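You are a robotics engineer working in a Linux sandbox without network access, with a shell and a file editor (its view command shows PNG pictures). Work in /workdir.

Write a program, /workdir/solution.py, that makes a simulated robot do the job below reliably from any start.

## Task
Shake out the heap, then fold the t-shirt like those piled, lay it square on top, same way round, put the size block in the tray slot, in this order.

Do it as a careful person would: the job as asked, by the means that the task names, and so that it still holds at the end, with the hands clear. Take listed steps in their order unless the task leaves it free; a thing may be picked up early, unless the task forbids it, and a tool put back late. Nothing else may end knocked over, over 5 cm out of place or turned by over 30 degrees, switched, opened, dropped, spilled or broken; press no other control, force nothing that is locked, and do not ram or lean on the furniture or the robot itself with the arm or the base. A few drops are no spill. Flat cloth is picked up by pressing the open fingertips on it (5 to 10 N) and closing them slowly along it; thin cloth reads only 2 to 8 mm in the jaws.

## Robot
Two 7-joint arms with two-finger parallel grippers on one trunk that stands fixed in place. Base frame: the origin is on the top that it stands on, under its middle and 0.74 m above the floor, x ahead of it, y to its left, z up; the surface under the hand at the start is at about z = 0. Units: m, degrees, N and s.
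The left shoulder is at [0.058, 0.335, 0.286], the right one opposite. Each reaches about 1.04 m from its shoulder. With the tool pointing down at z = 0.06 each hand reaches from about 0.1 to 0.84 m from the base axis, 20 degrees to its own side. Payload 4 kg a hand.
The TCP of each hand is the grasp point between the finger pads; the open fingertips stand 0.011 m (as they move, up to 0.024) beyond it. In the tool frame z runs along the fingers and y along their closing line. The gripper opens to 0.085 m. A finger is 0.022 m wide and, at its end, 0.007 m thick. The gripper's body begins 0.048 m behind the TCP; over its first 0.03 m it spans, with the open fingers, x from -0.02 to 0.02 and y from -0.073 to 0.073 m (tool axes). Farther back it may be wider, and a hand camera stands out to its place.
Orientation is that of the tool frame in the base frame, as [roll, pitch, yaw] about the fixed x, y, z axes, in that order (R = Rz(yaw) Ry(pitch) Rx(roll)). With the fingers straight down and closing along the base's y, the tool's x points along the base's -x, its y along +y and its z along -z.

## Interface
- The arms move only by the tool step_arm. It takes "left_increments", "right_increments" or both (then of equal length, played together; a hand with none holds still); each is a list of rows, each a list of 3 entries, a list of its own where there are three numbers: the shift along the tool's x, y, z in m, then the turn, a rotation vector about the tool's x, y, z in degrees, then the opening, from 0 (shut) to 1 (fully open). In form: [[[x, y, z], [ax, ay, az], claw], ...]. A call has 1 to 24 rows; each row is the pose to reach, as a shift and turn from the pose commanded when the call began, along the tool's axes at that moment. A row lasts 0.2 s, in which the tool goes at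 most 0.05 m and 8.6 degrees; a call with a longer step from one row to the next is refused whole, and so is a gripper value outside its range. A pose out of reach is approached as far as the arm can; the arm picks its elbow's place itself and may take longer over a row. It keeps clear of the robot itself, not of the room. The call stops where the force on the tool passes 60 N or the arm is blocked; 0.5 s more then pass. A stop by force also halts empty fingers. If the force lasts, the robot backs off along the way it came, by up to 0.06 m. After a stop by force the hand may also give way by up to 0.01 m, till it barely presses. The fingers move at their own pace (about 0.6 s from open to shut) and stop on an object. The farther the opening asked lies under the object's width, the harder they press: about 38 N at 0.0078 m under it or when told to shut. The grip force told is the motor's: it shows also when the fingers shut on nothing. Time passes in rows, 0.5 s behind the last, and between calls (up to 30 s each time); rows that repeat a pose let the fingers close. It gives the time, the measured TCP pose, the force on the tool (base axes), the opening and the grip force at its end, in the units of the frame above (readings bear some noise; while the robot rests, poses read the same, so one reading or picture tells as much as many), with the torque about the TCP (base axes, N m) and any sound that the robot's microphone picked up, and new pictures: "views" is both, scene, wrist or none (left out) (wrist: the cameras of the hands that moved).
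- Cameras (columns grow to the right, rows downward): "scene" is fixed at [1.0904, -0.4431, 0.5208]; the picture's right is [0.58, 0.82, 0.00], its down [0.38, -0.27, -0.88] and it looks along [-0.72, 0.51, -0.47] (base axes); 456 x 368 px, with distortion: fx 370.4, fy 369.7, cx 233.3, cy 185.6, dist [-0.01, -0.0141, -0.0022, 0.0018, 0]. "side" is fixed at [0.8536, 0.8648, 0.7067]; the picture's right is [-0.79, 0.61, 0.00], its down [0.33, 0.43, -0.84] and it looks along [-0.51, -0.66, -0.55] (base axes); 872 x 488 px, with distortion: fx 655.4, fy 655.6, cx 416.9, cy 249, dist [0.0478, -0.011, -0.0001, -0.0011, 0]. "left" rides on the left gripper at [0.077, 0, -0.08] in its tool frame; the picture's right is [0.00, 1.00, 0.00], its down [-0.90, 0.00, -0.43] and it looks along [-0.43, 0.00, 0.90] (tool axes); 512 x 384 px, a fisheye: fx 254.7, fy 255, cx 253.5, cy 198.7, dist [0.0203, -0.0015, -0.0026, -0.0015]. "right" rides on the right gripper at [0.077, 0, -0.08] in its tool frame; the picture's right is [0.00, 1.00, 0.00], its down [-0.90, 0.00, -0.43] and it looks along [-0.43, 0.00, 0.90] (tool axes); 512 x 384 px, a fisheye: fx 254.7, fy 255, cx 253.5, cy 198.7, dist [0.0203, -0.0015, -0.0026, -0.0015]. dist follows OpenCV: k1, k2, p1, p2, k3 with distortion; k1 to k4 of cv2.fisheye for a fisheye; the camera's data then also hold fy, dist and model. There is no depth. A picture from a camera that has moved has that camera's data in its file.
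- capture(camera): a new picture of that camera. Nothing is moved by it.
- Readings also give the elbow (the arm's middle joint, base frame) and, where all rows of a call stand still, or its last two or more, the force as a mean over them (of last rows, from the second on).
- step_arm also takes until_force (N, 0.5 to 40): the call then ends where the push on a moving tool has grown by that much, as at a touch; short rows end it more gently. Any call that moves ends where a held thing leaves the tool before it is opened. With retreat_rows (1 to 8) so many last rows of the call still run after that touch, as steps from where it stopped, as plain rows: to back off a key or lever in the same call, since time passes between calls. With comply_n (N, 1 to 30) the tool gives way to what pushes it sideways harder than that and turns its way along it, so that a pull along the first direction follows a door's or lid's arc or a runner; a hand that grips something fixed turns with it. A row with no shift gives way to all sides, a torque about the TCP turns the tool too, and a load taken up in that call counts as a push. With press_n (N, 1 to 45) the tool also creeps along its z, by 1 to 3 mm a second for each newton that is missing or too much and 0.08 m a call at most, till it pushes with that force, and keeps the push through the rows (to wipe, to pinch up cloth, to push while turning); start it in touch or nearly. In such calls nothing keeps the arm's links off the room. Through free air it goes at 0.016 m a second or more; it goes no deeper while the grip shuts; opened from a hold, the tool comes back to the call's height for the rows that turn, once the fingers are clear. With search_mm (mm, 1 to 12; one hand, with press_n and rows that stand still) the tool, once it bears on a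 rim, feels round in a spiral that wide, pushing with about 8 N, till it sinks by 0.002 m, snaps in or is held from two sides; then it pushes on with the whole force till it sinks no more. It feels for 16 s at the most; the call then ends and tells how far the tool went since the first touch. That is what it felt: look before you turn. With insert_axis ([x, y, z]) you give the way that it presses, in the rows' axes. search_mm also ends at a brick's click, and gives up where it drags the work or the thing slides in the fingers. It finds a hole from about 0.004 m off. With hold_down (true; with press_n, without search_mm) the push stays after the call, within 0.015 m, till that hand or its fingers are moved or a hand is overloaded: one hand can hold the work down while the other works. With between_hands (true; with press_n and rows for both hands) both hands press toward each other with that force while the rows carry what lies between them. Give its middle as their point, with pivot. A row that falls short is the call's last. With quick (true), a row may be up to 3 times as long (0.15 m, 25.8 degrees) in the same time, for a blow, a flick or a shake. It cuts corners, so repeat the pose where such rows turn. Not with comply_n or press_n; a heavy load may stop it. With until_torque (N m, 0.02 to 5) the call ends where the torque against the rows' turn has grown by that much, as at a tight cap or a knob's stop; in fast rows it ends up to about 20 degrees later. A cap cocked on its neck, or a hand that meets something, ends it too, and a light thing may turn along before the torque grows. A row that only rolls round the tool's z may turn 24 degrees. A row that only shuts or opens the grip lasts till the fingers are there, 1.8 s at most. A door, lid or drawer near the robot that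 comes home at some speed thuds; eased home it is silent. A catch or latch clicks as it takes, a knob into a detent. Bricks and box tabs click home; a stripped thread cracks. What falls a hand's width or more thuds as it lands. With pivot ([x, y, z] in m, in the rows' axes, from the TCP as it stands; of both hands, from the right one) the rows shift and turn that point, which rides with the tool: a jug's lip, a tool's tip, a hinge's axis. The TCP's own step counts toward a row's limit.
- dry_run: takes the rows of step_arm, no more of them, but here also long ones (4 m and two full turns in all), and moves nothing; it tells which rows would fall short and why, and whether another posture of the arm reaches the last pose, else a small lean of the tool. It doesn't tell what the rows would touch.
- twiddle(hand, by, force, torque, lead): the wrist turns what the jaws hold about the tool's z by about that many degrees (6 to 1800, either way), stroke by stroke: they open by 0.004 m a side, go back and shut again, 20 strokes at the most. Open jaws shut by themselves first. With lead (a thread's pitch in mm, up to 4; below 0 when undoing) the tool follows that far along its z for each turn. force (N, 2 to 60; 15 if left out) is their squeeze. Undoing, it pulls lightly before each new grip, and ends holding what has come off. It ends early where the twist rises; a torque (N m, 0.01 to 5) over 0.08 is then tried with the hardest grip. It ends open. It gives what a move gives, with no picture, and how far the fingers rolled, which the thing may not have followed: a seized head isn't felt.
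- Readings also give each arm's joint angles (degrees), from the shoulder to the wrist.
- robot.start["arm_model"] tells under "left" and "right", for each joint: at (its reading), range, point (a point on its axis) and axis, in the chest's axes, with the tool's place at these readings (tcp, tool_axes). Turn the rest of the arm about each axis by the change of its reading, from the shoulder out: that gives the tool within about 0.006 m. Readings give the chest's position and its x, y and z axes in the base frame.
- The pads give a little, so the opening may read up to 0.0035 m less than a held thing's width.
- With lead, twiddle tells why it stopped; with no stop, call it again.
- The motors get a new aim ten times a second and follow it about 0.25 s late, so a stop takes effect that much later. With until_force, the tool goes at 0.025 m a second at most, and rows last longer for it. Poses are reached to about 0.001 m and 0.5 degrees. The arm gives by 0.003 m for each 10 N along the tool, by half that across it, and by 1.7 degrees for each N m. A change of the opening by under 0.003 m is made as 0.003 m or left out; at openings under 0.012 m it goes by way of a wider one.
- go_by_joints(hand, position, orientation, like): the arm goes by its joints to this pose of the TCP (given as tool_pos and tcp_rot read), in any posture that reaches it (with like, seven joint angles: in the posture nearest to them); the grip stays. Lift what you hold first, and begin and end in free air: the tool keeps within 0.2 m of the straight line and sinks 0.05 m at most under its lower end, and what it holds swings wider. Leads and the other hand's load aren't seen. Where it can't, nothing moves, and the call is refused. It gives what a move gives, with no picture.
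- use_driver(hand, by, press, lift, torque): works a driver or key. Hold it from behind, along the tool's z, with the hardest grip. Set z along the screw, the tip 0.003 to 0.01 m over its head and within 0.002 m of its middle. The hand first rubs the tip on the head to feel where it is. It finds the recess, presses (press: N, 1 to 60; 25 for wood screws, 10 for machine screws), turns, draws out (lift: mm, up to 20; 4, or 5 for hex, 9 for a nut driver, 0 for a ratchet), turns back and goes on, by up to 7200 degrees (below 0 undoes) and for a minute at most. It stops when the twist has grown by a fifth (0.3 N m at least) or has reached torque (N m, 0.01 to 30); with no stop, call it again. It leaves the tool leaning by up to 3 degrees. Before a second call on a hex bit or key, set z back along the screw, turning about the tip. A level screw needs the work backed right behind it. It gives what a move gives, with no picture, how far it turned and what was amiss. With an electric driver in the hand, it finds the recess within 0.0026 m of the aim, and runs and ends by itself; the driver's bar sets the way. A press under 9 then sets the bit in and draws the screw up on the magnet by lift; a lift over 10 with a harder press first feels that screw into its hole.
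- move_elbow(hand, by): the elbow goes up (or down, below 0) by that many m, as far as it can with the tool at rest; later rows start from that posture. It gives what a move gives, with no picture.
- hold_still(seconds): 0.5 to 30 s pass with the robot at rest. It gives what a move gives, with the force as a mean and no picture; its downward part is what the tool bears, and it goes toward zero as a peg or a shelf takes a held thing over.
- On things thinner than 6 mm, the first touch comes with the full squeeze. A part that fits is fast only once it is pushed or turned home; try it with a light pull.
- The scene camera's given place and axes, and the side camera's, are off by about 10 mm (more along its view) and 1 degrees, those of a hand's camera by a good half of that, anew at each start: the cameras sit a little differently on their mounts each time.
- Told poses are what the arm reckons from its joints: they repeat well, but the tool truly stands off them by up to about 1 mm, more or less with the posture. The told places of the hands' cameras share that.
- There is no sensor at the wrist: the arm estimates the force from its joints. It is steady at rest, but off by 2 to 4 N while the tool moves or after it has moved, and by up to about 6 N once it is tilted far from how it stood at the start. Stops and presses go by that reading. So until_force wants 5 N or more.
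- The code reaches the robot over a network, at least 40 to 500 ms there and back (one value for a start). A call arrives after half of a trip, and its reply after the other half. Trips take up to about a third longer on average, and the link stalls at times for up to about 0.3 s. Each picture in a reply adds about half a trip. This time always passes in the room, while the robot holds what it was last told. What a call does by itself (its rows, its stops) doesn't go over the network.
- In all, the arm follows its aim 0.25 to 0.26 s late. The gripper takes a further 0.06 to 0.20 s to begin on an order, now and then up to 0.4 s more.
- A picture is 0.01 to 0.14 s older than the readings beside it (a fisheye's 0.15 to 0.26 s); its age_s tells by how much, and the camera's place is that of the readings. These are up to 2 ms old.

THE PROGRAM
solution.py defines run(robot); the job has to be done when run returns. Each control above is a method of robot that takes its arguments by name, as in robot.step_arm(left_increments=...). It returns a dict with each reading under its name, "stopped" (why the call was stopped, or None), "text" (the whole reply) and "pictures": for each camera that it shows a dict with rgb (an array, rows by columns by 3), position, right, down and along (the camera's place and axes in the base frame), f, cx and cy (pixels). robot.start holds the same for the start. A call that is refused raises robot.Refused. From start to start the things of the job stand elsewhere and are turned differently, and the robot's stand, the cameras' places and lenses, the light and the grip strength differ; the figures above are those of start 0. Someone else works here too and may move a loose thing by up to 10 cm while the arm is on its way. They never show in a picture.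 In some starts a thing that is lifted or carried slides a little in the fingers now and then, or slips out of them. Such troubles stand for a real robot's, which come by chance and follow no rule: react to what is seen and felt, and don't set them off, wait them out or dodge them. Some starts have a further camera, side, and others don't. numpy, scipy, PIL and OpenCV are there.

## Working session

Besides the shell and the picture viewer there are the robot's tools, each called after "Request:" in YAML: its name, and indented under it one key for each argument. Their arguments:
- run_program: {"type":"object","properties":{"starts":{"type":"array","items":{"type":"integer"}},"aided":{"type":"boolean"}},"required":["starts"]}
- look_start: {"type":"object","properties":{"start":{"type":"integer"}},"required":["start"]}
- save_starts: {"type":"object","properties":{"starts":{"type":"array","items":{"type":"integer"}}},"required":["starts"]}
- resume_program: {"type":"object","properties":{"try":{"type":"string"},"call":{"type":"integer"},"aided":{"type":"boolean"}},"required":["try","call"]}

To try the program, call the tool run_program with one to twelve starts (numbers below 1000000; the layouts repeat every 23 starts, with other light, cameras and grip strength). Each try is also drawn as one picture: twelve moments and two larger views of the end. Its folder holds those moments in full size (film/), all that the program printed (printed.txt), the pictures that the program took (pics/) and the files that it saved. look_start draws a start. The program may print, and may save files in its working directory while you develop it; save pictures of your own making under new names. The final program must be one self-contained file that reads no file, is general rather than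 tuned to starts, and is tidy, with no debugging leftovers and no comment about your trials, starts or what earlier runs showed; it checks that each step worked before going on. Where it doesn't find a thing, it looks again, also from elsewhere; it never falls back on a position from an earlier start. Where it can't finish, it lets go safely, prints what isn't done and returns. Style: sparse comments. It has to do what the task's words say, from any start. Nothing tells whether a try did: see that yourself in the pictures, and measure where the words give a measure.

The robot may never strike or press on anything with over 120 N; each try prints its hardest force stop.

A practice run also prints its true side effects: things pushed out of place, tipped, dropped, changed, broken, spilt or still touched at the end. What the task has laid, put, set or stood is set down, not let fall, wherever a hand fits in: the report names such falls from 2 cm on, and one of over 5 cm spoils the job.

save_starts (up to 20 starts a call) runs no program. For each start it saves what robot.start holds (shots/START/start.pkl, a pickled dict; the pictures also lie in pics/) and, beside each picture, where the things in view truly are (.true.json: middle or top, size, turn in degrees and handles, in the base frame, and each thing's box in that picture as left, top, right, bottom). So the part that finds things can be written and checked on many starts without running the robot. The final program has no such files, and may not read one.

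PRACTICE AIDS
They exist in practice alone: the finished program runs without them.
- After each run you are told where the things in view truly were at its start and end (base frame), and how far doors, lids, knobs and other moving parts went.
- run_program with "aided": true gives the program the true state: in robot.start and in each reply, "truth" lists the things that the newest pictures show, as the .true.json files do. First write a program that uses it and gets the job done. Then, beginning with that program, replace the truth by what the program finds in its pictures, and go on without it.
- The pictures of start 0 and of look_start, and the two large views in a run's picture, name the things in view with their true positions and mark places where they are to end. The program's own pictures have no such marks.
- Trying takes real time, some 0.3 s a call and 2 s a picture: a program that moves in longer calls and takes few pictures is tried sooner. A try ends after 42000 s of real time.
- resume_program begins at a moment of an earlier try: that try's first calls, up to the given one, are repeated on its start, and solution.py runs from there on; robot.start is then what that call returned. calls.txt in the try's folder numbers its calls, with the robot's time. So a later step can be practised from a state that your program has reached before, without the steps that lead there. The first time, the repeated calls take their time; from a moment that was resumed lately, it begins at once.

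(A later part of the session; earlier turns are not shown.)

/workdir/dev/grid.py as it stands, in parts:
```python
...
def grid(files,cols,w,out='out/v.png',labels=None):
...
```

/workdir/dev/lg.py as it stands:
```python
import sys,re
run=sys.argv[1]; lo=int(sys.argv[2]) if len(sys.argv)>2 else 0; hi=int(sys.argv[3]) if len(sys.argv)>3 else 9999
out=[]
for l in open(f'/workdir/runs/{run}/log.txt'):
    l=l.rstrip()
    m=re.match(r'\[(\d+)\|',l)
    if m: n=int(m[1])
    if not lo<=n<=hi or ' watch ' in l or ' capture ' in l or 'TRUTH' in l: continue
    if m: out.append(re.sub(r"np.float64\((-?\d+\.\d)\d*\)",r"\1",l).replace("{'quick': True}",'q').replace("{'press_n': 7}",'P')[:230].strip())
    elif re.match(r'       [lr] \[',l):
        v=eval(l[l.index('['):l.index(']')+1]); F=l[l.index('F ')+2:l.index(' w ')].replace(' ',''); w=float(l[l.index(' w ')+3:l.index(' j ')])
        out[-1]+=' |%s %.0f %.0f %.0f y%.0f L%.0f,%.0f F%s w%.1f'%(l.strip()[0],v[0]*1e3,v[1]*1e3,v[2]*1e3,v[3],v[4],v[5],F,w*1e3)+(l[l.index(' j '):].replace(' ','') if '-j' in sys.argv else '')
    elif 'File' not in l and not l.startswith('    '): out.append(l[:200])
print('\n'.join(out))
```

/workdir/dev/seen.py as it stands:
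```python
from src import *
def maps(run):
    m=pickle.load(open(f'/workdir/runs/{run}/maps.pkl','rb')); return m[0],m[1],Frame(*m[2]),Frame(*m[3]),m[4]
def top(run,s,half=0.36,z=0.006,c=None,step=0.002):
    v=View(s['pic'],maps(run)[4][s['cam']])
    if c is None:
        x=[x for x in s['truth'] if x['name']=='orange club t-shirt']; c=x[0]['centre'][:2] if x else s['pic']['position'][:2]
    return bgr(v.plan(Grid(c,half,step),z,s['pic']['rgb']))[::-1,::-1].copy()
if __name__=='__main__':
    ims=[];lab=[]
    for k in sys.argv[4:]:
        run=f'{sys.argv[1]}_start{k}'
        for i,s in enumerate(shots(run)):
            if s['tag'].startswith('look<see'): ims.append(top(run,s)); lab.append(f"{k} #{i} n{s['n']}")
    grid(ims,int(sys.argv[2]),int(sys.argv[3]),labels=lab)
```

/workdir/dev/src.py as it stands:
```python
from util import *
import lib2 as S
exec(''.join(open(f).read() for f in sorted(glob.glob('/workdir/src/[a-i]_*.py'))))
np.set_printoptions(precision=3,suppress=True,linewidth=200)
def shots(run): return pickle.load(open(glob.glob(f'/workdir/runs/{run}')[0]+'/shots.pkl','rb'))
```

Request:
run_program:
  starts: [24,25,26,27,28,29,30,31,32,33,34,35]
  aided: true

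```text
start 24: the program ran to its end; ended at 88 s after 58 calls; force stops 0; side effects: none; picture: runs/014_start24/film.png
truly, at the start (base frame, m): orange club t-shirt middle [0.186, 0.61, 0.034], its own corners (two of the hem, then the upper outer ends) [[0.182, 0.541, 0.002], [0.186, 0.596, 0.001], [0.281, 0.632, 0.001], [0.101, 0.555, 0.005]], the middle of its top edge [0.197, 0.701, 0.002], 21% lying open; size block middle [0.302, -0.176, 0.011], turned 18.0 degrees; tray slot top [0.678, -0.126, 0.004], turned 100.0 degrees; folded orange club t-shirt middle [0.517, -0.151, 0.035], turned 101.0 degrees; folded orange club t-shirt middle [0.524, -0.155, 0.014], turned 99.0 degrees; shirt tray middle [0.547, -0.149, 0.007], turned 100.0 degrees
truly, at the end (base frame, m): orange club t-shirt middle [0.186, 0.61, 0.034], its own corners (two of the hem, then the upper outer ends) [[0.182, 0.541, 0.002], [0.186, 0.596, 0.001], [0.281, 0.632, 0.001], [0.101, 0.555, 0.005]], the middle of its top edge [0.197, 0.701, 0.002], 21% lying open; size block middle [0.681, -0.125, 0.015], turned 100.0 degrees; tray slot top [0.682, -0.125, 0.004], turned 100.0 degrees; green cloth middle [0.277, -0.35, 0.021], its own corners [[0.242, -0.266, 0.023], [0.369, -0.306, 0.003], [0.309, -0.326, 0.043], [0.184, -0.337, 0.001]], 30% lying open
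heap miss [-0.002  0.003]
done 0.04462756527719082

start 25: the program ran to its end; ended at 101 s after 76 calls; force stops 0; side effects: size block was dropped, not set down; size block was let fall 6 cm into its place; picture: runs/014_start25/film.png
truly, at the start (base frame, m): orange club t-shirt middle [0.262, 0.543, 0.034], its own corners (two of the hem, then the upper outer ends) [[0.27, 0.474, 0.002], [0.264, 0.53, 0.001], [0.352, 0.582, 0.001], [0.188, 0.475, 0.005]], the middle of its top edge [0.257, 0.635, 0.002], 20% lying open; size block middle [0.325, -0.16, 0.011], turned 84.0 degrees; tray slot top [0.685, -0.224, 0.004], turned 83.0 degrees; folded orange club t-shirt middle [0.523, -0.201, 0.035], turned 84.0 degrees; folded orange club t-shirt middle [0.529, -0.207, 0.014], turned 82.0 degrees; shirt tray middle [0.553, -0.208, 0.007], turned 83.0 degrees
truly, at the end (base frame, m): orange club t-shirt middle [0.262, 0.543, 0.034], its own corners (two of the hem, then the upper outer ends) [[0.27, 0.474, 0.002], [0.264, 0.53, 0.001], [0.352, 0.582, 0.001], [0.188, 0.475, 0.005]], the middle of its top edge [0.257, 0.635, 0.002], 20% lying open; size block middle [0.466, -0.224, 0.057], turned 86.0 degrees; tray slot top [0.685, -0.224, 0.004], turned 83.0 degrees; folded orange club t-shirt middle [0.523, -0.201, 0.035], turned 84.0 degrees; folded orange club t-shirt middle [0.529, -0.207, 0.014], turned 82.0 degrees; shirt tray middle [0.553, -0.208, 0.007], turned 83.0 degrees; green cloth middle [0.277, -0.35, 0.021], its own corners [[0.242, -0.266, 0.023], [0.369, -0.306, 0.003], [0.309, -0.326, 0.043], [0.184, -0.337, 0.001]], 30% lying open
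heap miss [0.006 0.001]
EXC the size block is not in the slot

start 26: the program ran to its end; ended at 81 s after 50 calls; force stops 0; side effects: size block on the floor; size block was dropped, not set down; picture: runs/014_start26/film.png
truly, at the start (base frame, m): orange club t-shirt middle [0.214, 0.616, 0.034], its own corners (two of the hem, then the upper outer ends) [[0.216, 0.546, 0.002], [0.216, 0.602, 0.001], [0.308, 0.645, 0.001], [0.134, 0.555, 0.005]], the middle of its top edge [0.218, 0.707, 0.002], 21% lying open; size block middle [0.323, -0.105, 0.011], turned -91.0 degrees; tray slot top [0.697, -0.193, 0.004], turned 93.0 degrees; folded orange club t-shirt middle [0.534, -0.198, 0.035], turned 94.0 degrees; folded orange club t-shirt middle [0.541, -0.203, 0.014], turned 91.0 degrees; shirt tray middle [0.564, -0.199, 0.007], turned 93.0 degrees
truly, at the end (base frame, m): orange club t-shirt middle [0.214, 0.616, 0.034], its own corners (two of the hem, then the upper outer ends) [[0.216, 0.546, 0.002], [0.216, 0.602, 0.001], [0.308, 0.645, 0.001], [0.134, 0.555, 0.005]], the middle of its top edge [0.218, 0.707, 0.002], 21% lying open; size block middle [0.91, -0.09, -0.729], turned 127.0 degrees; tray slot top [0.697, -0.193, 0.004], turned 93.0 degrees; green cloth middle [0.277, -0.35, 0.021], its own corners [[0.242, -0.266, 0.023], [0.369, -0.306, 0.003], [0.309, -0.326, 0.043], [0.184, -0.337, 0.001]], 30% lying open
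heap miss [0.003 0.004]
EXC the size block was not found

start 27: the program ran to its end; ended at 103 s after 65 calls; force stops 0; side effects: none; picture: runs/014_start27/film.png
truly, at the start (base frame, m): orange club t-shirt middle [0.192, 0.62, 0.034], its own corners (two of the hem, then the upper outer ends) [[0.185, 0.551, 0.002], [0.192, 0.607, 0.001], [0.289, 0.637, 0.001], [0.104, 0.57, 0.005]], the middle of its top edge [0.208, 0.71, 0.002], 21% lying open; size block middle [0.312, -0.148, 0.011], turned -44.0 degrees; tray slot top [0.681, -0.199, 0.004], turned 91.0 degrees; folded orange club t-shirt middle [0.517, -0.198, 0.035], turned 92.0 degrees; folded orange club t-shirt middle [0.524, -0.203, 0.014], turned 89.0 degrees; shirt tray middle [0.547, -0.2, 0.007], turned 91.0 degrees
truly, at the end (base frame, m): orange club t-shirt middle [0.192, 0.62, 0.034], its own corners (two of the hem, then the upper outer ends) [[0.185, 0.551, 0.002], [0.192, 0.607, 0.001], [0.289, 0.637, 0.001], [0.104, 0.57, 0.005]], the middle of its top edge [0.208, 0.71, 0.002], 21% lying open; size block middle [0.681, -0.2, 0.015], turned 91.0 degrees; tray slot top [0.681, -0.199, 0.004], turned 91.0 degrees; green cloth middle [0.277, -0.35, 0.021], its own corners [[0.242, -0.266, 0.023], [0.369, -0.306, 0.003], [0.309, -0.326, 0.043], [0.184, -0.337, 0.001]], 30% lying open; folded orange club t-shirt middle [0.518, -0.198, 0.035], turned 92.0 degrees
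truly, parts that move: flat brown box right back ear turns from 90 (shut) to 0 (open) degrees: 0 at the start, 0 to 0 on the way, 0 at the end; flat brown box right side turns from 90 (shut) to 0 (open) degrees: 0 at the start, 0 to 0 on the way, 0 at the end
heap miss [0.003 0.003]
done 0.0

start 28: the program ran to its end; ended at 90 s after 58 calls; force stops 0; side effects: none; picture: runs/014_start28/film.png
truly, at the start (base frame, m): orange club t-shirt middle [0.203, 0.603, 0.034], its own corners (two of the hem, then the upper outer ends) [[0.19, 0.535, 0.002], [0.201, 0.59, 0.001], [0.301, 0.613, 0.001], [0.111, 0.56, 0.005]], the middle of its top edge [0.226, 0.692, 0.002], 21% lying open; size block middle [0.332, -0.14, 0.011], turned -91.0 degrees; tray slot top [0.687, -0.132, 0.004], turned 94.0 degrees; folded orange club t-shirt middle [0.524, -0.14, 0.035], turned 95.0 degrees; folded orange club t-shirt middle [0.53, -0.145, 0.014], turned 92.0 degrees; shirt tray middle [0.554, -0.141, 0.007], turned 94.0 degrees
truly, at the end (base frame, m): orange club t-shirt middle [0.203, 0.603, 0.034], its own corners (two of the hem, then the upper outer ends) [[0.19, 0.535, 0.002], [0.201, 0.59, 0.001], [0.301, 0.613, 0.001], [0.111, 0.56, 0.005]], the middle of its top edge [0.226, 0.692, 0.002], 21% lying open; size block middle [0.689, -0.13, 0.015], turned -86.0 degrees; tray slot top [0.689, -0.132, 0.004], turned 94.0 degrees; green cloth middle [0.277, -0.35, 0.021], its own corners [[0.242, -0.266, 0.023], [0.369, -0.306, 0.003], [0.309, -0.326, 0.043], [0.184, -0.337, 0.001]], 30% lying open
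heap miss [ 0.003 -0.001]
done 0.04369070618418917

start 29: the program ran to its end; ended at 92 s after 54 calls; force stops 0; side effects: none; picture: runs/014_start29/film.png
truly, at the start (base frame, m): orange club t-shirt middle [0.316, 0.339, 0.034], its own corners (two of the hem, then the upper outer ends) [[0.322, 0.27, 0.002], [0.318, 0.326, 0.001], [0.408, 0.375, 0.001], [0.239, 0.273, 0.005]], the middle of its top edge [0.314, 0.431, 0.002], 21% lying open; size block middle [0.304, -0.356, 0.011], turned 121.0 degrees; tray slot top [0.683, -0.419, 0.004], turned 89.0 degrees; folded orange club t-shirt middle [0.52, -0.414, 0.035], turned 91.0 degrees; folded orange club t-shirt middle [0.526, -0.42, 0.014], turned 88.0 degrees; shirt tray middle [0.55, -0.417, 0.007], turned 89.0 degrees
truly, at the end (base frame, m): orange club t-shirt middle [0.316, 0.339, 0.034], its own corners (two of the hem, then the upper outer ends) [[0.322, 0.27, 0.002], [0.318, 0.326, 0.001], [0.408, 0.375, 0.001], [0.239, 0.273, 0.005]], the middle of its top edge [0.314, 0.431, 0.002], 21% lying open; size block middle [0.685, -0.419, 0.015], turned 90.0 degrees; tray slot top [0.683, -0.419, 0.004], turned 89.0 degrees; folded orange club t-shirt middle [0.52, -0.414, 0.035], turned 91.0 degrees; folded orange club t-shirt middle [0.526, -0.42, 0.014], turned 88.0 degrees; green cloth middle [0.277, -0.6, 0.021], its own corners [[0.242, -0.516, 0.023], [0.369, -0.556, 0.003], [0.309, -0.576, 0.043], [0.184, -0.587, 0.001]], 30% lying open; shirt tray middle [0.55, -0.417, 0.007], turned 89.0 degrees
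heap miss [ 0.006 -0.001]
done 0.0

start 30: the program ran to its end; ended at 98 s after 64 calls; force stops 0; side effects: none; picture: runs/014_start30/film.png
truly, at the start (base frame, m): orange club t-shirt middle [0.241, 0.311, 0.034], its own corners (two of the hem, then the upper outer ends) [[0.245, 0.242, 0.002], [0.243, 0.298, 0.001], [0.334, 0.344, 0.001], [0.163, 0.248, 0.005]], the middle of its top edge [0.242, 0.403, 0.002], 21% lying open; size block middle [0.247, -0.489, 0.011], turned 22.0 degrees; tray slot top [0.615, -0.452, 0.004], turned 92.0 degrees; folded orange club t-shirt middle [0.452, -0.456, 0.035], turned 94.0 degrees; folded orange club t-shirt middle [0.458, -0.461, 0.014], turned 91.0 degrees; shirt tray middle [0.482, -0.458, 0.007], turned 92.0 degrees
truly, at the end (base frame, m): orange club t-shirt middle [0.241, 0.311, 0.034], its own corners (two of the hem, then the upper outer ends) [[0.245, 0.242, 0.002], [0.243, 0.298, 0.001], [0.334, 0.344, 0.001], [0.163, 0.248, 0.005]], the middle of its top edge [0.242, 0.403, 0.002], 21% lying open; size block middle [0.615, -0.454, 0.015], turned -88.0 degrees; tray slot top [0.615, -0.452, 0.004], turned 92.0 degrees; folded orange club t-shirt middle [0.452, -0.456, 0.035], turned 94.0 degrees; folded orange club t-shirt middle [0.458, -0.461, 0.014], turned 91.0 degrees; shirt tray middle [0.482, -0.458, 0.007], turned 92.0 degrees; green cloth middle [0.227, -0.65, 0.021], its own corners [[0.192, -0.566, 0.023], [0.319, -0.606, 0.003], [0.259, -0.626, 0.043], [0.134, -0.637, 0.001]], 30% lying open
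heap miss [ 0.005 -0.001]
done 0.0445043548764765

start 31: the program ran to its end; ended at 94 s after 72 calls; force stops 0; side effects: size block was dropped, not set down; size block was let fall 6 cm into its place; picture: runs/014_start31/film.png
truly, at the start (base frame, m): orange club t-shirt middle [0.214, 0.46, 0.034], its own corners (two of the hem, then the upper outer ends) [[0.199, 0.393, 0.002], [0.212, 0.447, 0.001], [0.312, 0.466, 0.001], [0.121, 0.421, 0.005]], the middle of its top edge [0.24, 0.548, 0.002], 21% lying open; size block middle [0.297, -0.241, 0.011], turned 8.0 degrees; tray slot top [0.688, -0.251, 0.004], turned 95.0 degrees; folded orange club t-shirt middle [0.525, -0.261, 0.035], turned 96.0 degrees
truly, at the end (base frame, m): orange club t-shirt middle [0.214, 0.46, 0.034], its own corners (two of the hem, then the upper outer ends) [[0.199, 0.393, 0.002], [0.212, 0.447, 0.001], [0.312, 0.466, 0.001], [0.121, 0.421, 0.005]], the middle of its top edge [0.24, 0.548, 0.002], 21% lying open; size block middle [0.476, -0.293, 0.057], turned 54.0 degrees; tray slot top [0.688, -0.251, 0.004], turned 95.0 degrees; folded orange club t-shirt middle [0.525, -0.261, 0.035], turned 96.0 degrees; folded orange club t-shirt middle [0.531, -0.266, 0.014], turned 93.0 degrees; shirt tray middle [0.555, -0.261, 0.007], turned 95.0 degrees; green cloth middle [0.277, -0.45, 0.021], its own corners [[0.242, -0.366, 0.023], [0.369, -0.406, 0.003], [0.309, -0.426, 0.043], [0.184, -0.437, 0.001]], 30% lying open
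heap miss [0.004 0.003]
EXC the size block is not in the slot

start 32: the program ran to its end; ended at 70 s after 37 calls; force stops 0; side effects: size block was dropped, not set down; size block was let fall 13 cm into its place; picture: runs/014_start32/film.png
truly, at the start (base frame, m): orange club t-shirt middle [0.561, 0.572, 0.034], its own corners (two of the hem, then the upper outer ends) [[0.519, 0.517, 0.002], [0.553, 0.561, 0.001], [0.653, 0.539, 0.001], [0.459, 0.573, 0.005]], the middle of its top edge [0.62, 0.642, 0.002], 21% lying open; size block middle [0.087, -0.055, 0.011], turned 45.0 degrees; tray slot top [0.371, -0.261, 0.004], turned 50.0 degrees; folded orange club t-shirt middle [0.247, -0.154, 0.035], turned 51.0 degrees; folded orange club t-shirt middle [0.249, -0.163, 0.014], turned 49.0 degrees; shirt tray middle [0.268, -0.176, 0.007], turned 50.0 degrees
truly, at the end (base frame, m): orange club t-shirt middle [0.561, 0.572, 0.034], its own corners (two of the hem, then the upper outer ends) [[0.519, 0.517, 0.002], [0.553, 0.561, 0.001], [0.653, 0.539, 0.001], [0.459, 0.573, 0.005]], the middle of its top edge [0.62, 0.642, 0.002], 21% lying open; size block middle [0.37, -0.263, 0.015], turned 54.0 degrees; tray slot top [0.371, -0.261, 0.004], turned 50.0 degrees
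heap miss [-0.003 -0.001]
done 0.0

start 33: the program ran to its end; ended at 87 s after 54 calls; force stops 0; side effects: size block was dropped, not set down; size block was let fall 12 cm into its place; picture: runs/014_start33/film.png
truly, at the start (base frame, m): orange club t-shirt middle [0.291, 0.469, 0.034], its own corners (two of the hem, then the upper outer ends) [[0.32, 0.406, 0.002], [0.298, 0.457, 0.001], [0.365, 0.533, 0.001], [0.242, 0.38, 0.005]], the middle of its top edge [0.258, 0.554, 0.002], 21% lying open; size block middle [0.296, -0.204, 0.011], turned 8.0 degrees; tray slot top [0.689, -0.281, 0.004], turned 87.0 degrees; folded orange club t-shirt middle [0.526, -0.27, 0.035], turned 88.0 degrees
truly, at the end (base frame, m): orange club t-shirt middle [0.291, 0.469, 0.034], its own corners (two of the hem, then the upper outer ends) [[0.32, 0.406, 0.002], [0.298, 0.457, 0.001], [0.365, 0.533, 0.001], [0.242, 0.38, 0.005]], the middle of its top edge [0.258, 0.554, 0.002], 21% lying open; size block middle [0.375, -0.204, 0.025], turned 35.0 degrees; tray slot top [0.689, -0.281, 0.004], turned 87.0 degrees
heap miss [ 0.004 -0.001]
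EXC the size block was not found

start 34: the program ran to its end; ended at 110 s after 82 calls; force stops 0; side effects: size block was dropped, not set down; size block was let fall 8 cm into its place; picture: runs/014_start34/film.png
truly, at the start (base frame, m): orange club t-shirt middle [0.191, 0.622, 0.034], its own corners (two of the hem, then the upper outer ends) [[0.188, 0.553, 0.002], [0.191, 0.608, 0.001], [0.286, 0.646, 0.001], [0.107, 0.565, 0.005]], the middle of its top edge [0.199, 0.713, 0.002], 21% lying open; size block middle [0.298, -0.225, 0.011], turned -177.0 degrees; tray slot top [0.673, -0.151, 0.004], turned 90.0 degrees; folded orange club t-shirt middle [0.509, -0.148, 0.035], turned 91.0 degrees; folded orange club t-shirt middle [0.515, -0.154, 0.014], turned 89.0 degrees; shirt tray middle [0.539, -0.151, 0.007], turned 90.0 degrees
truly, at the end (base frame, m): orange club t-shirt middle [0.191, 0.622, 0.034], its own corners (two of the hem, then the upper outer ends) [[0.188, 0.553, 0.002], [0.191, 0.608, 0.001], [0.286, 0.646, 0.001], [0.107, 0.565, 0.005]], the middle of its top edge [0.199, 0.713, 0.002], 21% lying open; size block middle [0.373, -0.184, 0.038], turned 170.0 degrees; tray slot top [0.673, -0.151, 0.004], turned 90.0 degrees; folded orange club t-shirt middle [0.509, -0.148, 0.035], turned 91.0 degrees; folded orange club t-shirt middle [0.516, -0.154, 0.014], turned 89.0 degrees; shirt tray middle [0.539, -0.151, 0.007], turned 90.0 degrees; green cloth middle [0.277, -0.35, 0.021], its own corners [[0.242, -0.266, 0.023], [0.369, -0.306, 0.004], [0.309, -0.326, 0.043], [0.184, -0.337, 0.001]], 30% lying open
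heap miss [0.002 0.004]
EXC the size block is not in the slot

start 35: the program ran to its end; ended at 113 s after 63 calls; force stops 0; side effects: none; picture: runs/014_start35/film.png
truly, at the start (base frame, m): orange club t-shirt middle [0.305, 0.288, 0.034], its own corners (two of the hem, then the upper outer ends) [[0.305, 0.218, 0.002], [0.306, 0.274, 0.001], [0.398, 0.316, 0.001], [0.223, 0.227, 0.005]], the middle of its top edge [0.309, 0.379, 0.002], 21% lying open; size block middle [0.317, -0.425, 0.011], turned 71.0 degrees; tray slot top [0.685, -0.483, 0.004], turned 92.0 degrees; folded orange club t-shirt middle [0.522, -0.485, 0.035], turned 93.0 degrees; folded orange club t-shirt middle [0.528, -0.49, 0.014], turned 90.0 degrees; shirt tray middle [0.552, -0.487, 0.007], turned 92.0 degrees
truly, at the end (base frame, m): orange club t-shirt middle [0.305, 0.288, 0.034], its own corners (two of the hem, then the upper outer ends) [[0.305, 0.218, 0.002], [0.306, 0.274, 0.001], [0.398, 0.316, 0.001], [0.223, 0.227, 0.005]], the middle of its top edge [0.309, 0.379, 0.002], 21% lying open; size block middle [0.684, -0.483, 0.015], turned -89.0 degrees; tray slot top [0.685, -0.483, 0.004], turned 92.0 degrees; folded orange club t-shirt middle [0.522, -0.485, 0.035], turned 93.0 degrees; folded orange club t-shirt middle [0.528, -0.49, 0.014], turned 90.0 degrees; shirt tray middle [0.552, -0.487, 0.007], turned 92.0 degrees; green cloth middle [0.277, -0.65, 0.021], its own corners [[0.242, -0.566, 0.023], [0.369, -0.606, 0.003], [0.309, -0.626, 0.043], [0.184, -0.637, 0.001]], 30% lying open
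heap miss [ 0.008 -0.002]
done 0.0
```

```bash
cd /workdir && for s in 25 34 33; do echo == $s; python dev/lg.py 014_start$s 30 56| cut -c1-210; done; grep -h DROPPED runs/014_start*/log.txt | cut -c1-220
cat > dev/bl.py <<'E'
from seen import *
ims=[];lab=[]
for k in sys.argv[2:]:
    run=f'{sys.argv[1]}_start{k}'; sh=shots(run)
    i0=[i for i,s in enumerate(sh) if s['tag'].startswith('set_down')][0]
    for s in sh[i0:i0+6]:
        ims.append(bgr(s['pic']['rgb'])); lab.append(f"{k} n{s['n']} {s['tag']}")
grid(ims,6,320,labels=lab)
E
python dev/bl.py 014 25 31 34 33
```

```text
== 25
[30|52.8|218]  set_down<<module> (7) |r 465 -225 120 y-96 L-0,-0 F[0.4,0.5,-0.6] w34.0
[31|54.1|223]  set_down<<module> (3) |r 465 -225 120 y-96 L-0,-0 F[0.4,0.5,-0.2] w43.9
[32|54.1|225] DROPPED 1 {'name': 'size block', 'centre': [0.466, -0.224, 0.057], 'size': [0.09, 0.034, 0.022], 'yaw': 86.0, 'tilt': 0, 'foot_top_z': [0.045, 0.068]}
[33|55.2|229]  let_go<<module> (2) |r 465 -225 120 y-96 L-0,-0 F[0.4,0.4,-0.2] w43.9
[34|56.2|232]  let_go<<module> (2) |r 466 -225 160 y-96 L-0,-0 F[0.7,-0.6,-2.0] w43.9
[35|58.9|242]  look<is_home (6) q |l 360 680 361 y-150 L-0,0 F[-0.2,-1.8,-0.9] w85.1 |r 648 -230 195 y-170 L-0,-0 F[0.8,1.2,-0.2] w85.1
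[37|60.5|249]  look<look_at_pile (3) q |l 361 680 359 y-150 L0,-0 F[-1.6,-1.5,-0.6] w85.1 |r 534 -213 316 y-166 L0,0 F[1.5,-0.1,0.1] w85.1
[39|62.8|260]  look<find (4) q |l 360 680 360 y-150 L0,0 F[-0.3,-0.2,-0.4] w85.1 |r 291 -184 196 y-147 L-0,-0 F[1.3,0.2,-1.4] w85.1
[41|65.2|272]  pick_up<<module> (6) q |r 469 -223 116 y-93 L0,-0 F[0.9,-0.7,0.0] w53.1
[43|66.9|279]  let_go<<module> (2) |r 469 -223 116 y-93 L-0,-0 F[0.8,-0.5,-0.2] w43.9
[44|67.8|283]  let_go<<module> (2) |r 469 -223 161 y-93 L1,-0 F[1.5,0.5,-0.7] w43.9
[45|69.6|289]  look<look_at_pile (6) q |l 360 679 360 y-150 L0,0 F[-0.3,-0.6,0.2] w85.1 |r 529 -211 316 y-166 L-0,-0 F[-1.1,0.9,-0.5] w84.8
[47|71.5|297]  look<find (3) q |l 361 680 360 y-150 L0,-0 F[-1.2,-1.7,-0.3] w85.1 |r 431 -234 196 y-166 L-0,0 F[1.6,-0.3,0.4] w84.8
[49|73.5|306]  look<find (3) q |l 360 680 360 y-150 L0,-0 F[0.0,-0.5,-0.9] w85.1 |r 337 -192 346 y-153 L0,0 F[-0.5,0.8,-1.0] w84.8
[51|75.9|316]  pick_up<<module> (6) q |r 463 -225 107 y-93 L-0,-0 F[0.3,0.1,-0.5] w53.1
[53|77.7|324]  let_go<<module> (2) |r 463 -225 107 y-93 L-0,0 F[0.4,0.0,-0.5] w44.6
[54|78.7|327]  let_go<<module> (2) |r 463 -225 161 y-93 L0,-0 F[0.2,-0.1,-0.3] w44.6
[55|80.5|334]  look<look_at_pile (6) q |l 360 680 360 y-150 L0,0 F[0.8,0.8,-1.0] w85.1 |r 532 -212 315 y-166 L-0,0 F[1.1,0.3,-0.6] w85.1
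== 34
[30|51.3|211]  set_down<<module> (10)  stopped in row 7 (right hand): the held thing left the tool; the commanded pose is now the measured one |r 442 -177 120 y-156 L-0,-0 F[0.2,0.0,1.1] w17.2
[31|52.9|218]  set_down<<module> (3) |r 442 -177 120 y-156 L-0,-0 F[0.3,0.3,1.3] w44.0
[32|52.9|219] DROPPED 4 {'name': 'size block', 'centre': [0.373, -0.184, 0.038], 'size': [0.09, 0.034, 0.022], 'yaw': 170.0, 'tilt': 38, 'foot_top_z': [0.0, 0.075]}
[33|53.9|222]  let_go<<module> (2) |r 442 -177 120 y-156 L-0,-0 F[0.1,0.3,1.4] w44.0
[34|54.9|226]  let_go<<module> (2) |r 442 -177 160 y-156 L-0,-0 F[-0.3,0.9,0.8] w44.0
[35|56.5|231]  look<is_home (3) q |l 360 680 360 y-150 L0,-0 F[0.6,1.7,0.0] w85.2 |r 638 -162 195 y-164 L-0,0 F[-0.4,1.9,1.0] w85.2
[37|58.0|237]  look<look_at_pile (3) q |l 360 680 361 y-150 L-0,-0 F[0.5,1.3,-0.9] w85.2 |r 521 -159 317 y-160 L0,-0 F[-0.6,0.1,0.9] w85.2
[39|60.8|248]  look<find (4) q |l 360 681 360 y-150 L-0,0 F[0.5,0.3,0.9] w85.2 |r 263 -241 197 y-156 L-0,-0 F[0.3,1.1,0.3] w85.2
[41|63.0|257]  pick_up<<module> (4) q |r 371 -183 71 y-184 L4,-0 F[0.0,-0.2,-0.3] w53.2
[43|64.5|264]  let_go<<module> (2) |r 371 -182 71 y-184 L4,-0 F[-0.1,-0.1,-0.4] w44.4
[44|65.9|268]  let_go<<module> (3) |r 371 -182 160 y-184 L4,-0 F[-0.6,0.8,0.2] w44.4
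[45|67.7|274]  look<look_at_pile (3) q |l 360 680 360 y-150 L-0,0 F[0.7,0.7,1.6] w85.2 |r 519 -159 315 y-160 L-0,-0 F[-0.3,1.0,-0.2] w85.2
[47|69.8|283]  look<find (3) q |l 360 680 360 y-150 L0,-0 F[-0.8,1.3,1.6] w85.2 |r 341 -198 197 y-155 L0,0 F[-0.1,0.6,1.1] w85.2
[49|71.6|292]  look<find (3) q |l 360 680 360 y-150 L0,-0 F[-0.9,1.5,1.6] w85.2 |r 326 -161 345 y-148 L0,-0 F[0.1,-0.2,0.8] w85.2
[51|74.3|303]  look<find (5) q |l 360 680 360 y-150 L-0,0 F[-1.2,1.4,1.2] w85.2 |r 346 -170 346 y-77 L-0,0 F[0.6,0.9,0.6] w85.2
[53|77.4|316]  pick_up<<module> (10) q |r 372 -192 71 y-199 L1,-1 F[0.1,1.2,0.2] w52.8
[55|79.1|324]  let_go<<module> (2) |r 372 -192 71 y-198 L1,-1 F[0.3,1.2,0.0] w44.0
[56|80.2|328]  let_go<<module> (3) |r 372 -192 161 y-198 L2,-1 F[0.4,1.4,1.6] w44.0
== 33
[31|52.8|233]  pick_up<<module> (1) |r 294 -284 41 y-173 L-4,-1 F[-0.1,0.2,0.2] w53.0
[32|54.6|240]  pick_up<<module> (1) {'until_force': 10} |r 292 -284 11 y-172 L-4,-0 F[-0.4,0.0,1.4] w53.0
[33|55.9|246]  pick_up<<module> (2) |r 292 -283 11 y-172 L-4,-0 F[-0.3,0.1,1.5] w33.9
[34|59.3|267]  set_down<<module> (10) |r 399 -268 150 y-133 L0,0 F[0.0,0.2,0.4] w33.9
[35|60.8|275]  set_down<<module> (3) |r 399 -268 150 y-133 L0,0 F[0.1,0.2,0.8] w44.1
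[36|60.8|278] DROPPED 3 {'name': 'size block', 'centre': [0.375, -0.204, 0.025], 'size': [0.09, 0.034, 0.022], 'yaw': 35.0, 'tilt': 97, 'foot_top_z': [0.0, 0.05]}
[37|62.1|282]  let_go<<module> (2) |r 399 -268 150 y-133 L0,0 F[0.1,0.3,0.8] w44.1
[38|63.1|286]  let_go<<module> (2) |r 398 -269 161 y-133 L0,0 F[-0.4,0.4,0.8] w44.1
[39|65.7|297]  look<is_home (4) q |l 359 680 359 y-150 L-0,0 F[1.3,1.9,1.0] w85.0 |r 650 -285 195 y-176 L-0,-0 F[-0.6,0.5,-0.5] w84.6
[41|68.3|309]  look<look_at_pile (3) q |l 360 680 361 y-150 L-0,-0 F[0.8,1.3,0.5] w85.0 |r 534 -278 315 y-174 L0,0 F[-0.8,-0.9,-0.2] w84.6
[43|71.6|324]  look<find (4) q |l 361 680 360 y-150 L0,0 F[0.9,1.5,0.0] w85.0 |r 255 -291 196 y-169 L0,0 F[1.1,0.9,1.0] w84.6
[45|73.7|334]  look<find (3) q |l 360 681 360 y-150 L0,0 F[0.7,1.6,0.6] w85.0 |r 337 -268 346 y-168 L-0,-0 F[-0.5,0.0,-1.0] w84.6
[47|76.2|346]  look<find (5) q |l 360 680 360 y-150 L-0,0 F[0.2,1.6,1.3] w85.0 |r 353 -282 346 y-97 L-0,0 F[-0.8,0.0,0.3] w84.6
[49|80.4|365]  look<find (9) q |l 360 680 360 y-150 L-0,-0 F[0.8,0.7,1.1] w85.0 |r 547 -266 395 y-234 L-0,0 F[-0.4,0.0,-0.2] w84.6
[51|83.2|378]  look<find (7) q |l 360 680 360 y-150 L0,0 F[1.4,0.5,0.3] w85.0 |r 402 80 394 y-130 L1,1 F[-0.4,-0.3,-0.1] w84.6
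[53|86.2|391]  look<find (5) q |l 360 680 360 y-150 L-0,0 F[1.7,0.9,0.5] w85.0 |r 233 -95 346 y-200 L0,-0 F[0.1,-0.3,-0.2] w84.6
[54|86.2|395] Traceback (most recent call last):
<run_path>.Trouble: the size block was not found

[32|54.9|218] DROPPED 0 {'name': 'size block', 'centre': [0.522, -0.147, 0.057], 'size': [0.09, 0.034, 0.022], 'yaw': 58.0, 'tilt': 0, 'foot_top_z': [0.045, 0.068]}
[32|54.1|225] DROPPED 1 {'name': 'size block', 'centre': [0.466, -0.224, 0.057], 'size': [0.09, 0.034, 0.022], 'yaw': 86.0, 'tilt': 0, 'foot_top_z': [0.045, 0.068]}
[32|56.1|233] DROPPED 2 {'name': 'size block', 'centre': [0.93, -0.12, -0.693], 'size': [0.09, 0.034, 0.022], 'yaw': 136.0, 'tilt': 76, 'foot_top_z': [-0.74, -0.645]}
[43|72.5|284] DROPPED 3 {'name': 'size block', 'centre': [0.351, -0.171, 0.011], 'size': [0.09, 0.034, 0.022], 'yaw': 109.0, 'tilt': 0, 'foot_top_z': [0.0, 0.022]}
[32|55.1|220] DROPPED 4 {'name': 'size block', 'centre': [0.597, -0.11, 0.056], 'size': [0.09, 0.034, 0.022], 'yaw': -88.0, 'tilt': 0, 'foot_top_z': [0.045, 0.068]}
[32|56.3|248] DROPPED 5 {'name': 'size block', 'centre': [0.302, -0.357, 0.011], 'size': [0.09, 0.034, 0.022], 'yaw': 101.0, 'tilt': 0, 'foot_top_z': [0.0, 0.022]}
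[32|57.4|229] DROPPED 0 {'name': 'size block', 'centre': [0.459, -0.458, 0.057], 'size': [0.09, 0.034, 0.022], 'yaw': -35.0, 'tilt': 0, 'foot_top_z': [0.045, 0.068]}
[32|50.6|207] DROPPED 1 {'name': 'size block', 'centre': [0.476, -0.293, 0.057], 'size': [0.09, 0.034, 0.022], 'yaw': 54.0, 'tilt': 0, 'foot_top_z': [0.045, 0.068]}
[32|62.5|284] DROPPED 2 {'name': 'size block', 'centre': [0.37, -0.263, 0.015], 'size': [0.09, 0.034, 0.022], 'yaw': 54.0, 'tilt': 0, 'foot_top_z': [0.004, 0.026]}
[36|60.8|278] DROPPED 3 {'name': 'size block', 'centre': [0.375, -0.204, 0.025], 'size': [0.09, 0.034, 0.022], 'yaw': 35.0, 'tilt': 97, 'foot_top_z': [0.0, 0.05]}
[32|52.9|219] DROPPED 4 {'name': 'size block', 'centre': [0.373, -0.184, 0.038], 'size': [0.09, 0.034, 0.022], 'yaw': 170.0, 'tilt': 38, 'foot_top_z': [0.0, 0.075]}
[41|77.8|346] DROPPED 5 {'name': 'size block', 'centre': [0.333, -0.351, 0.011], 'size': [0.09, 0.034, 0.022], 'yaw': -8.0, 'tilt': 0, 'foot_top_z': [0.0, 0.022]}
```

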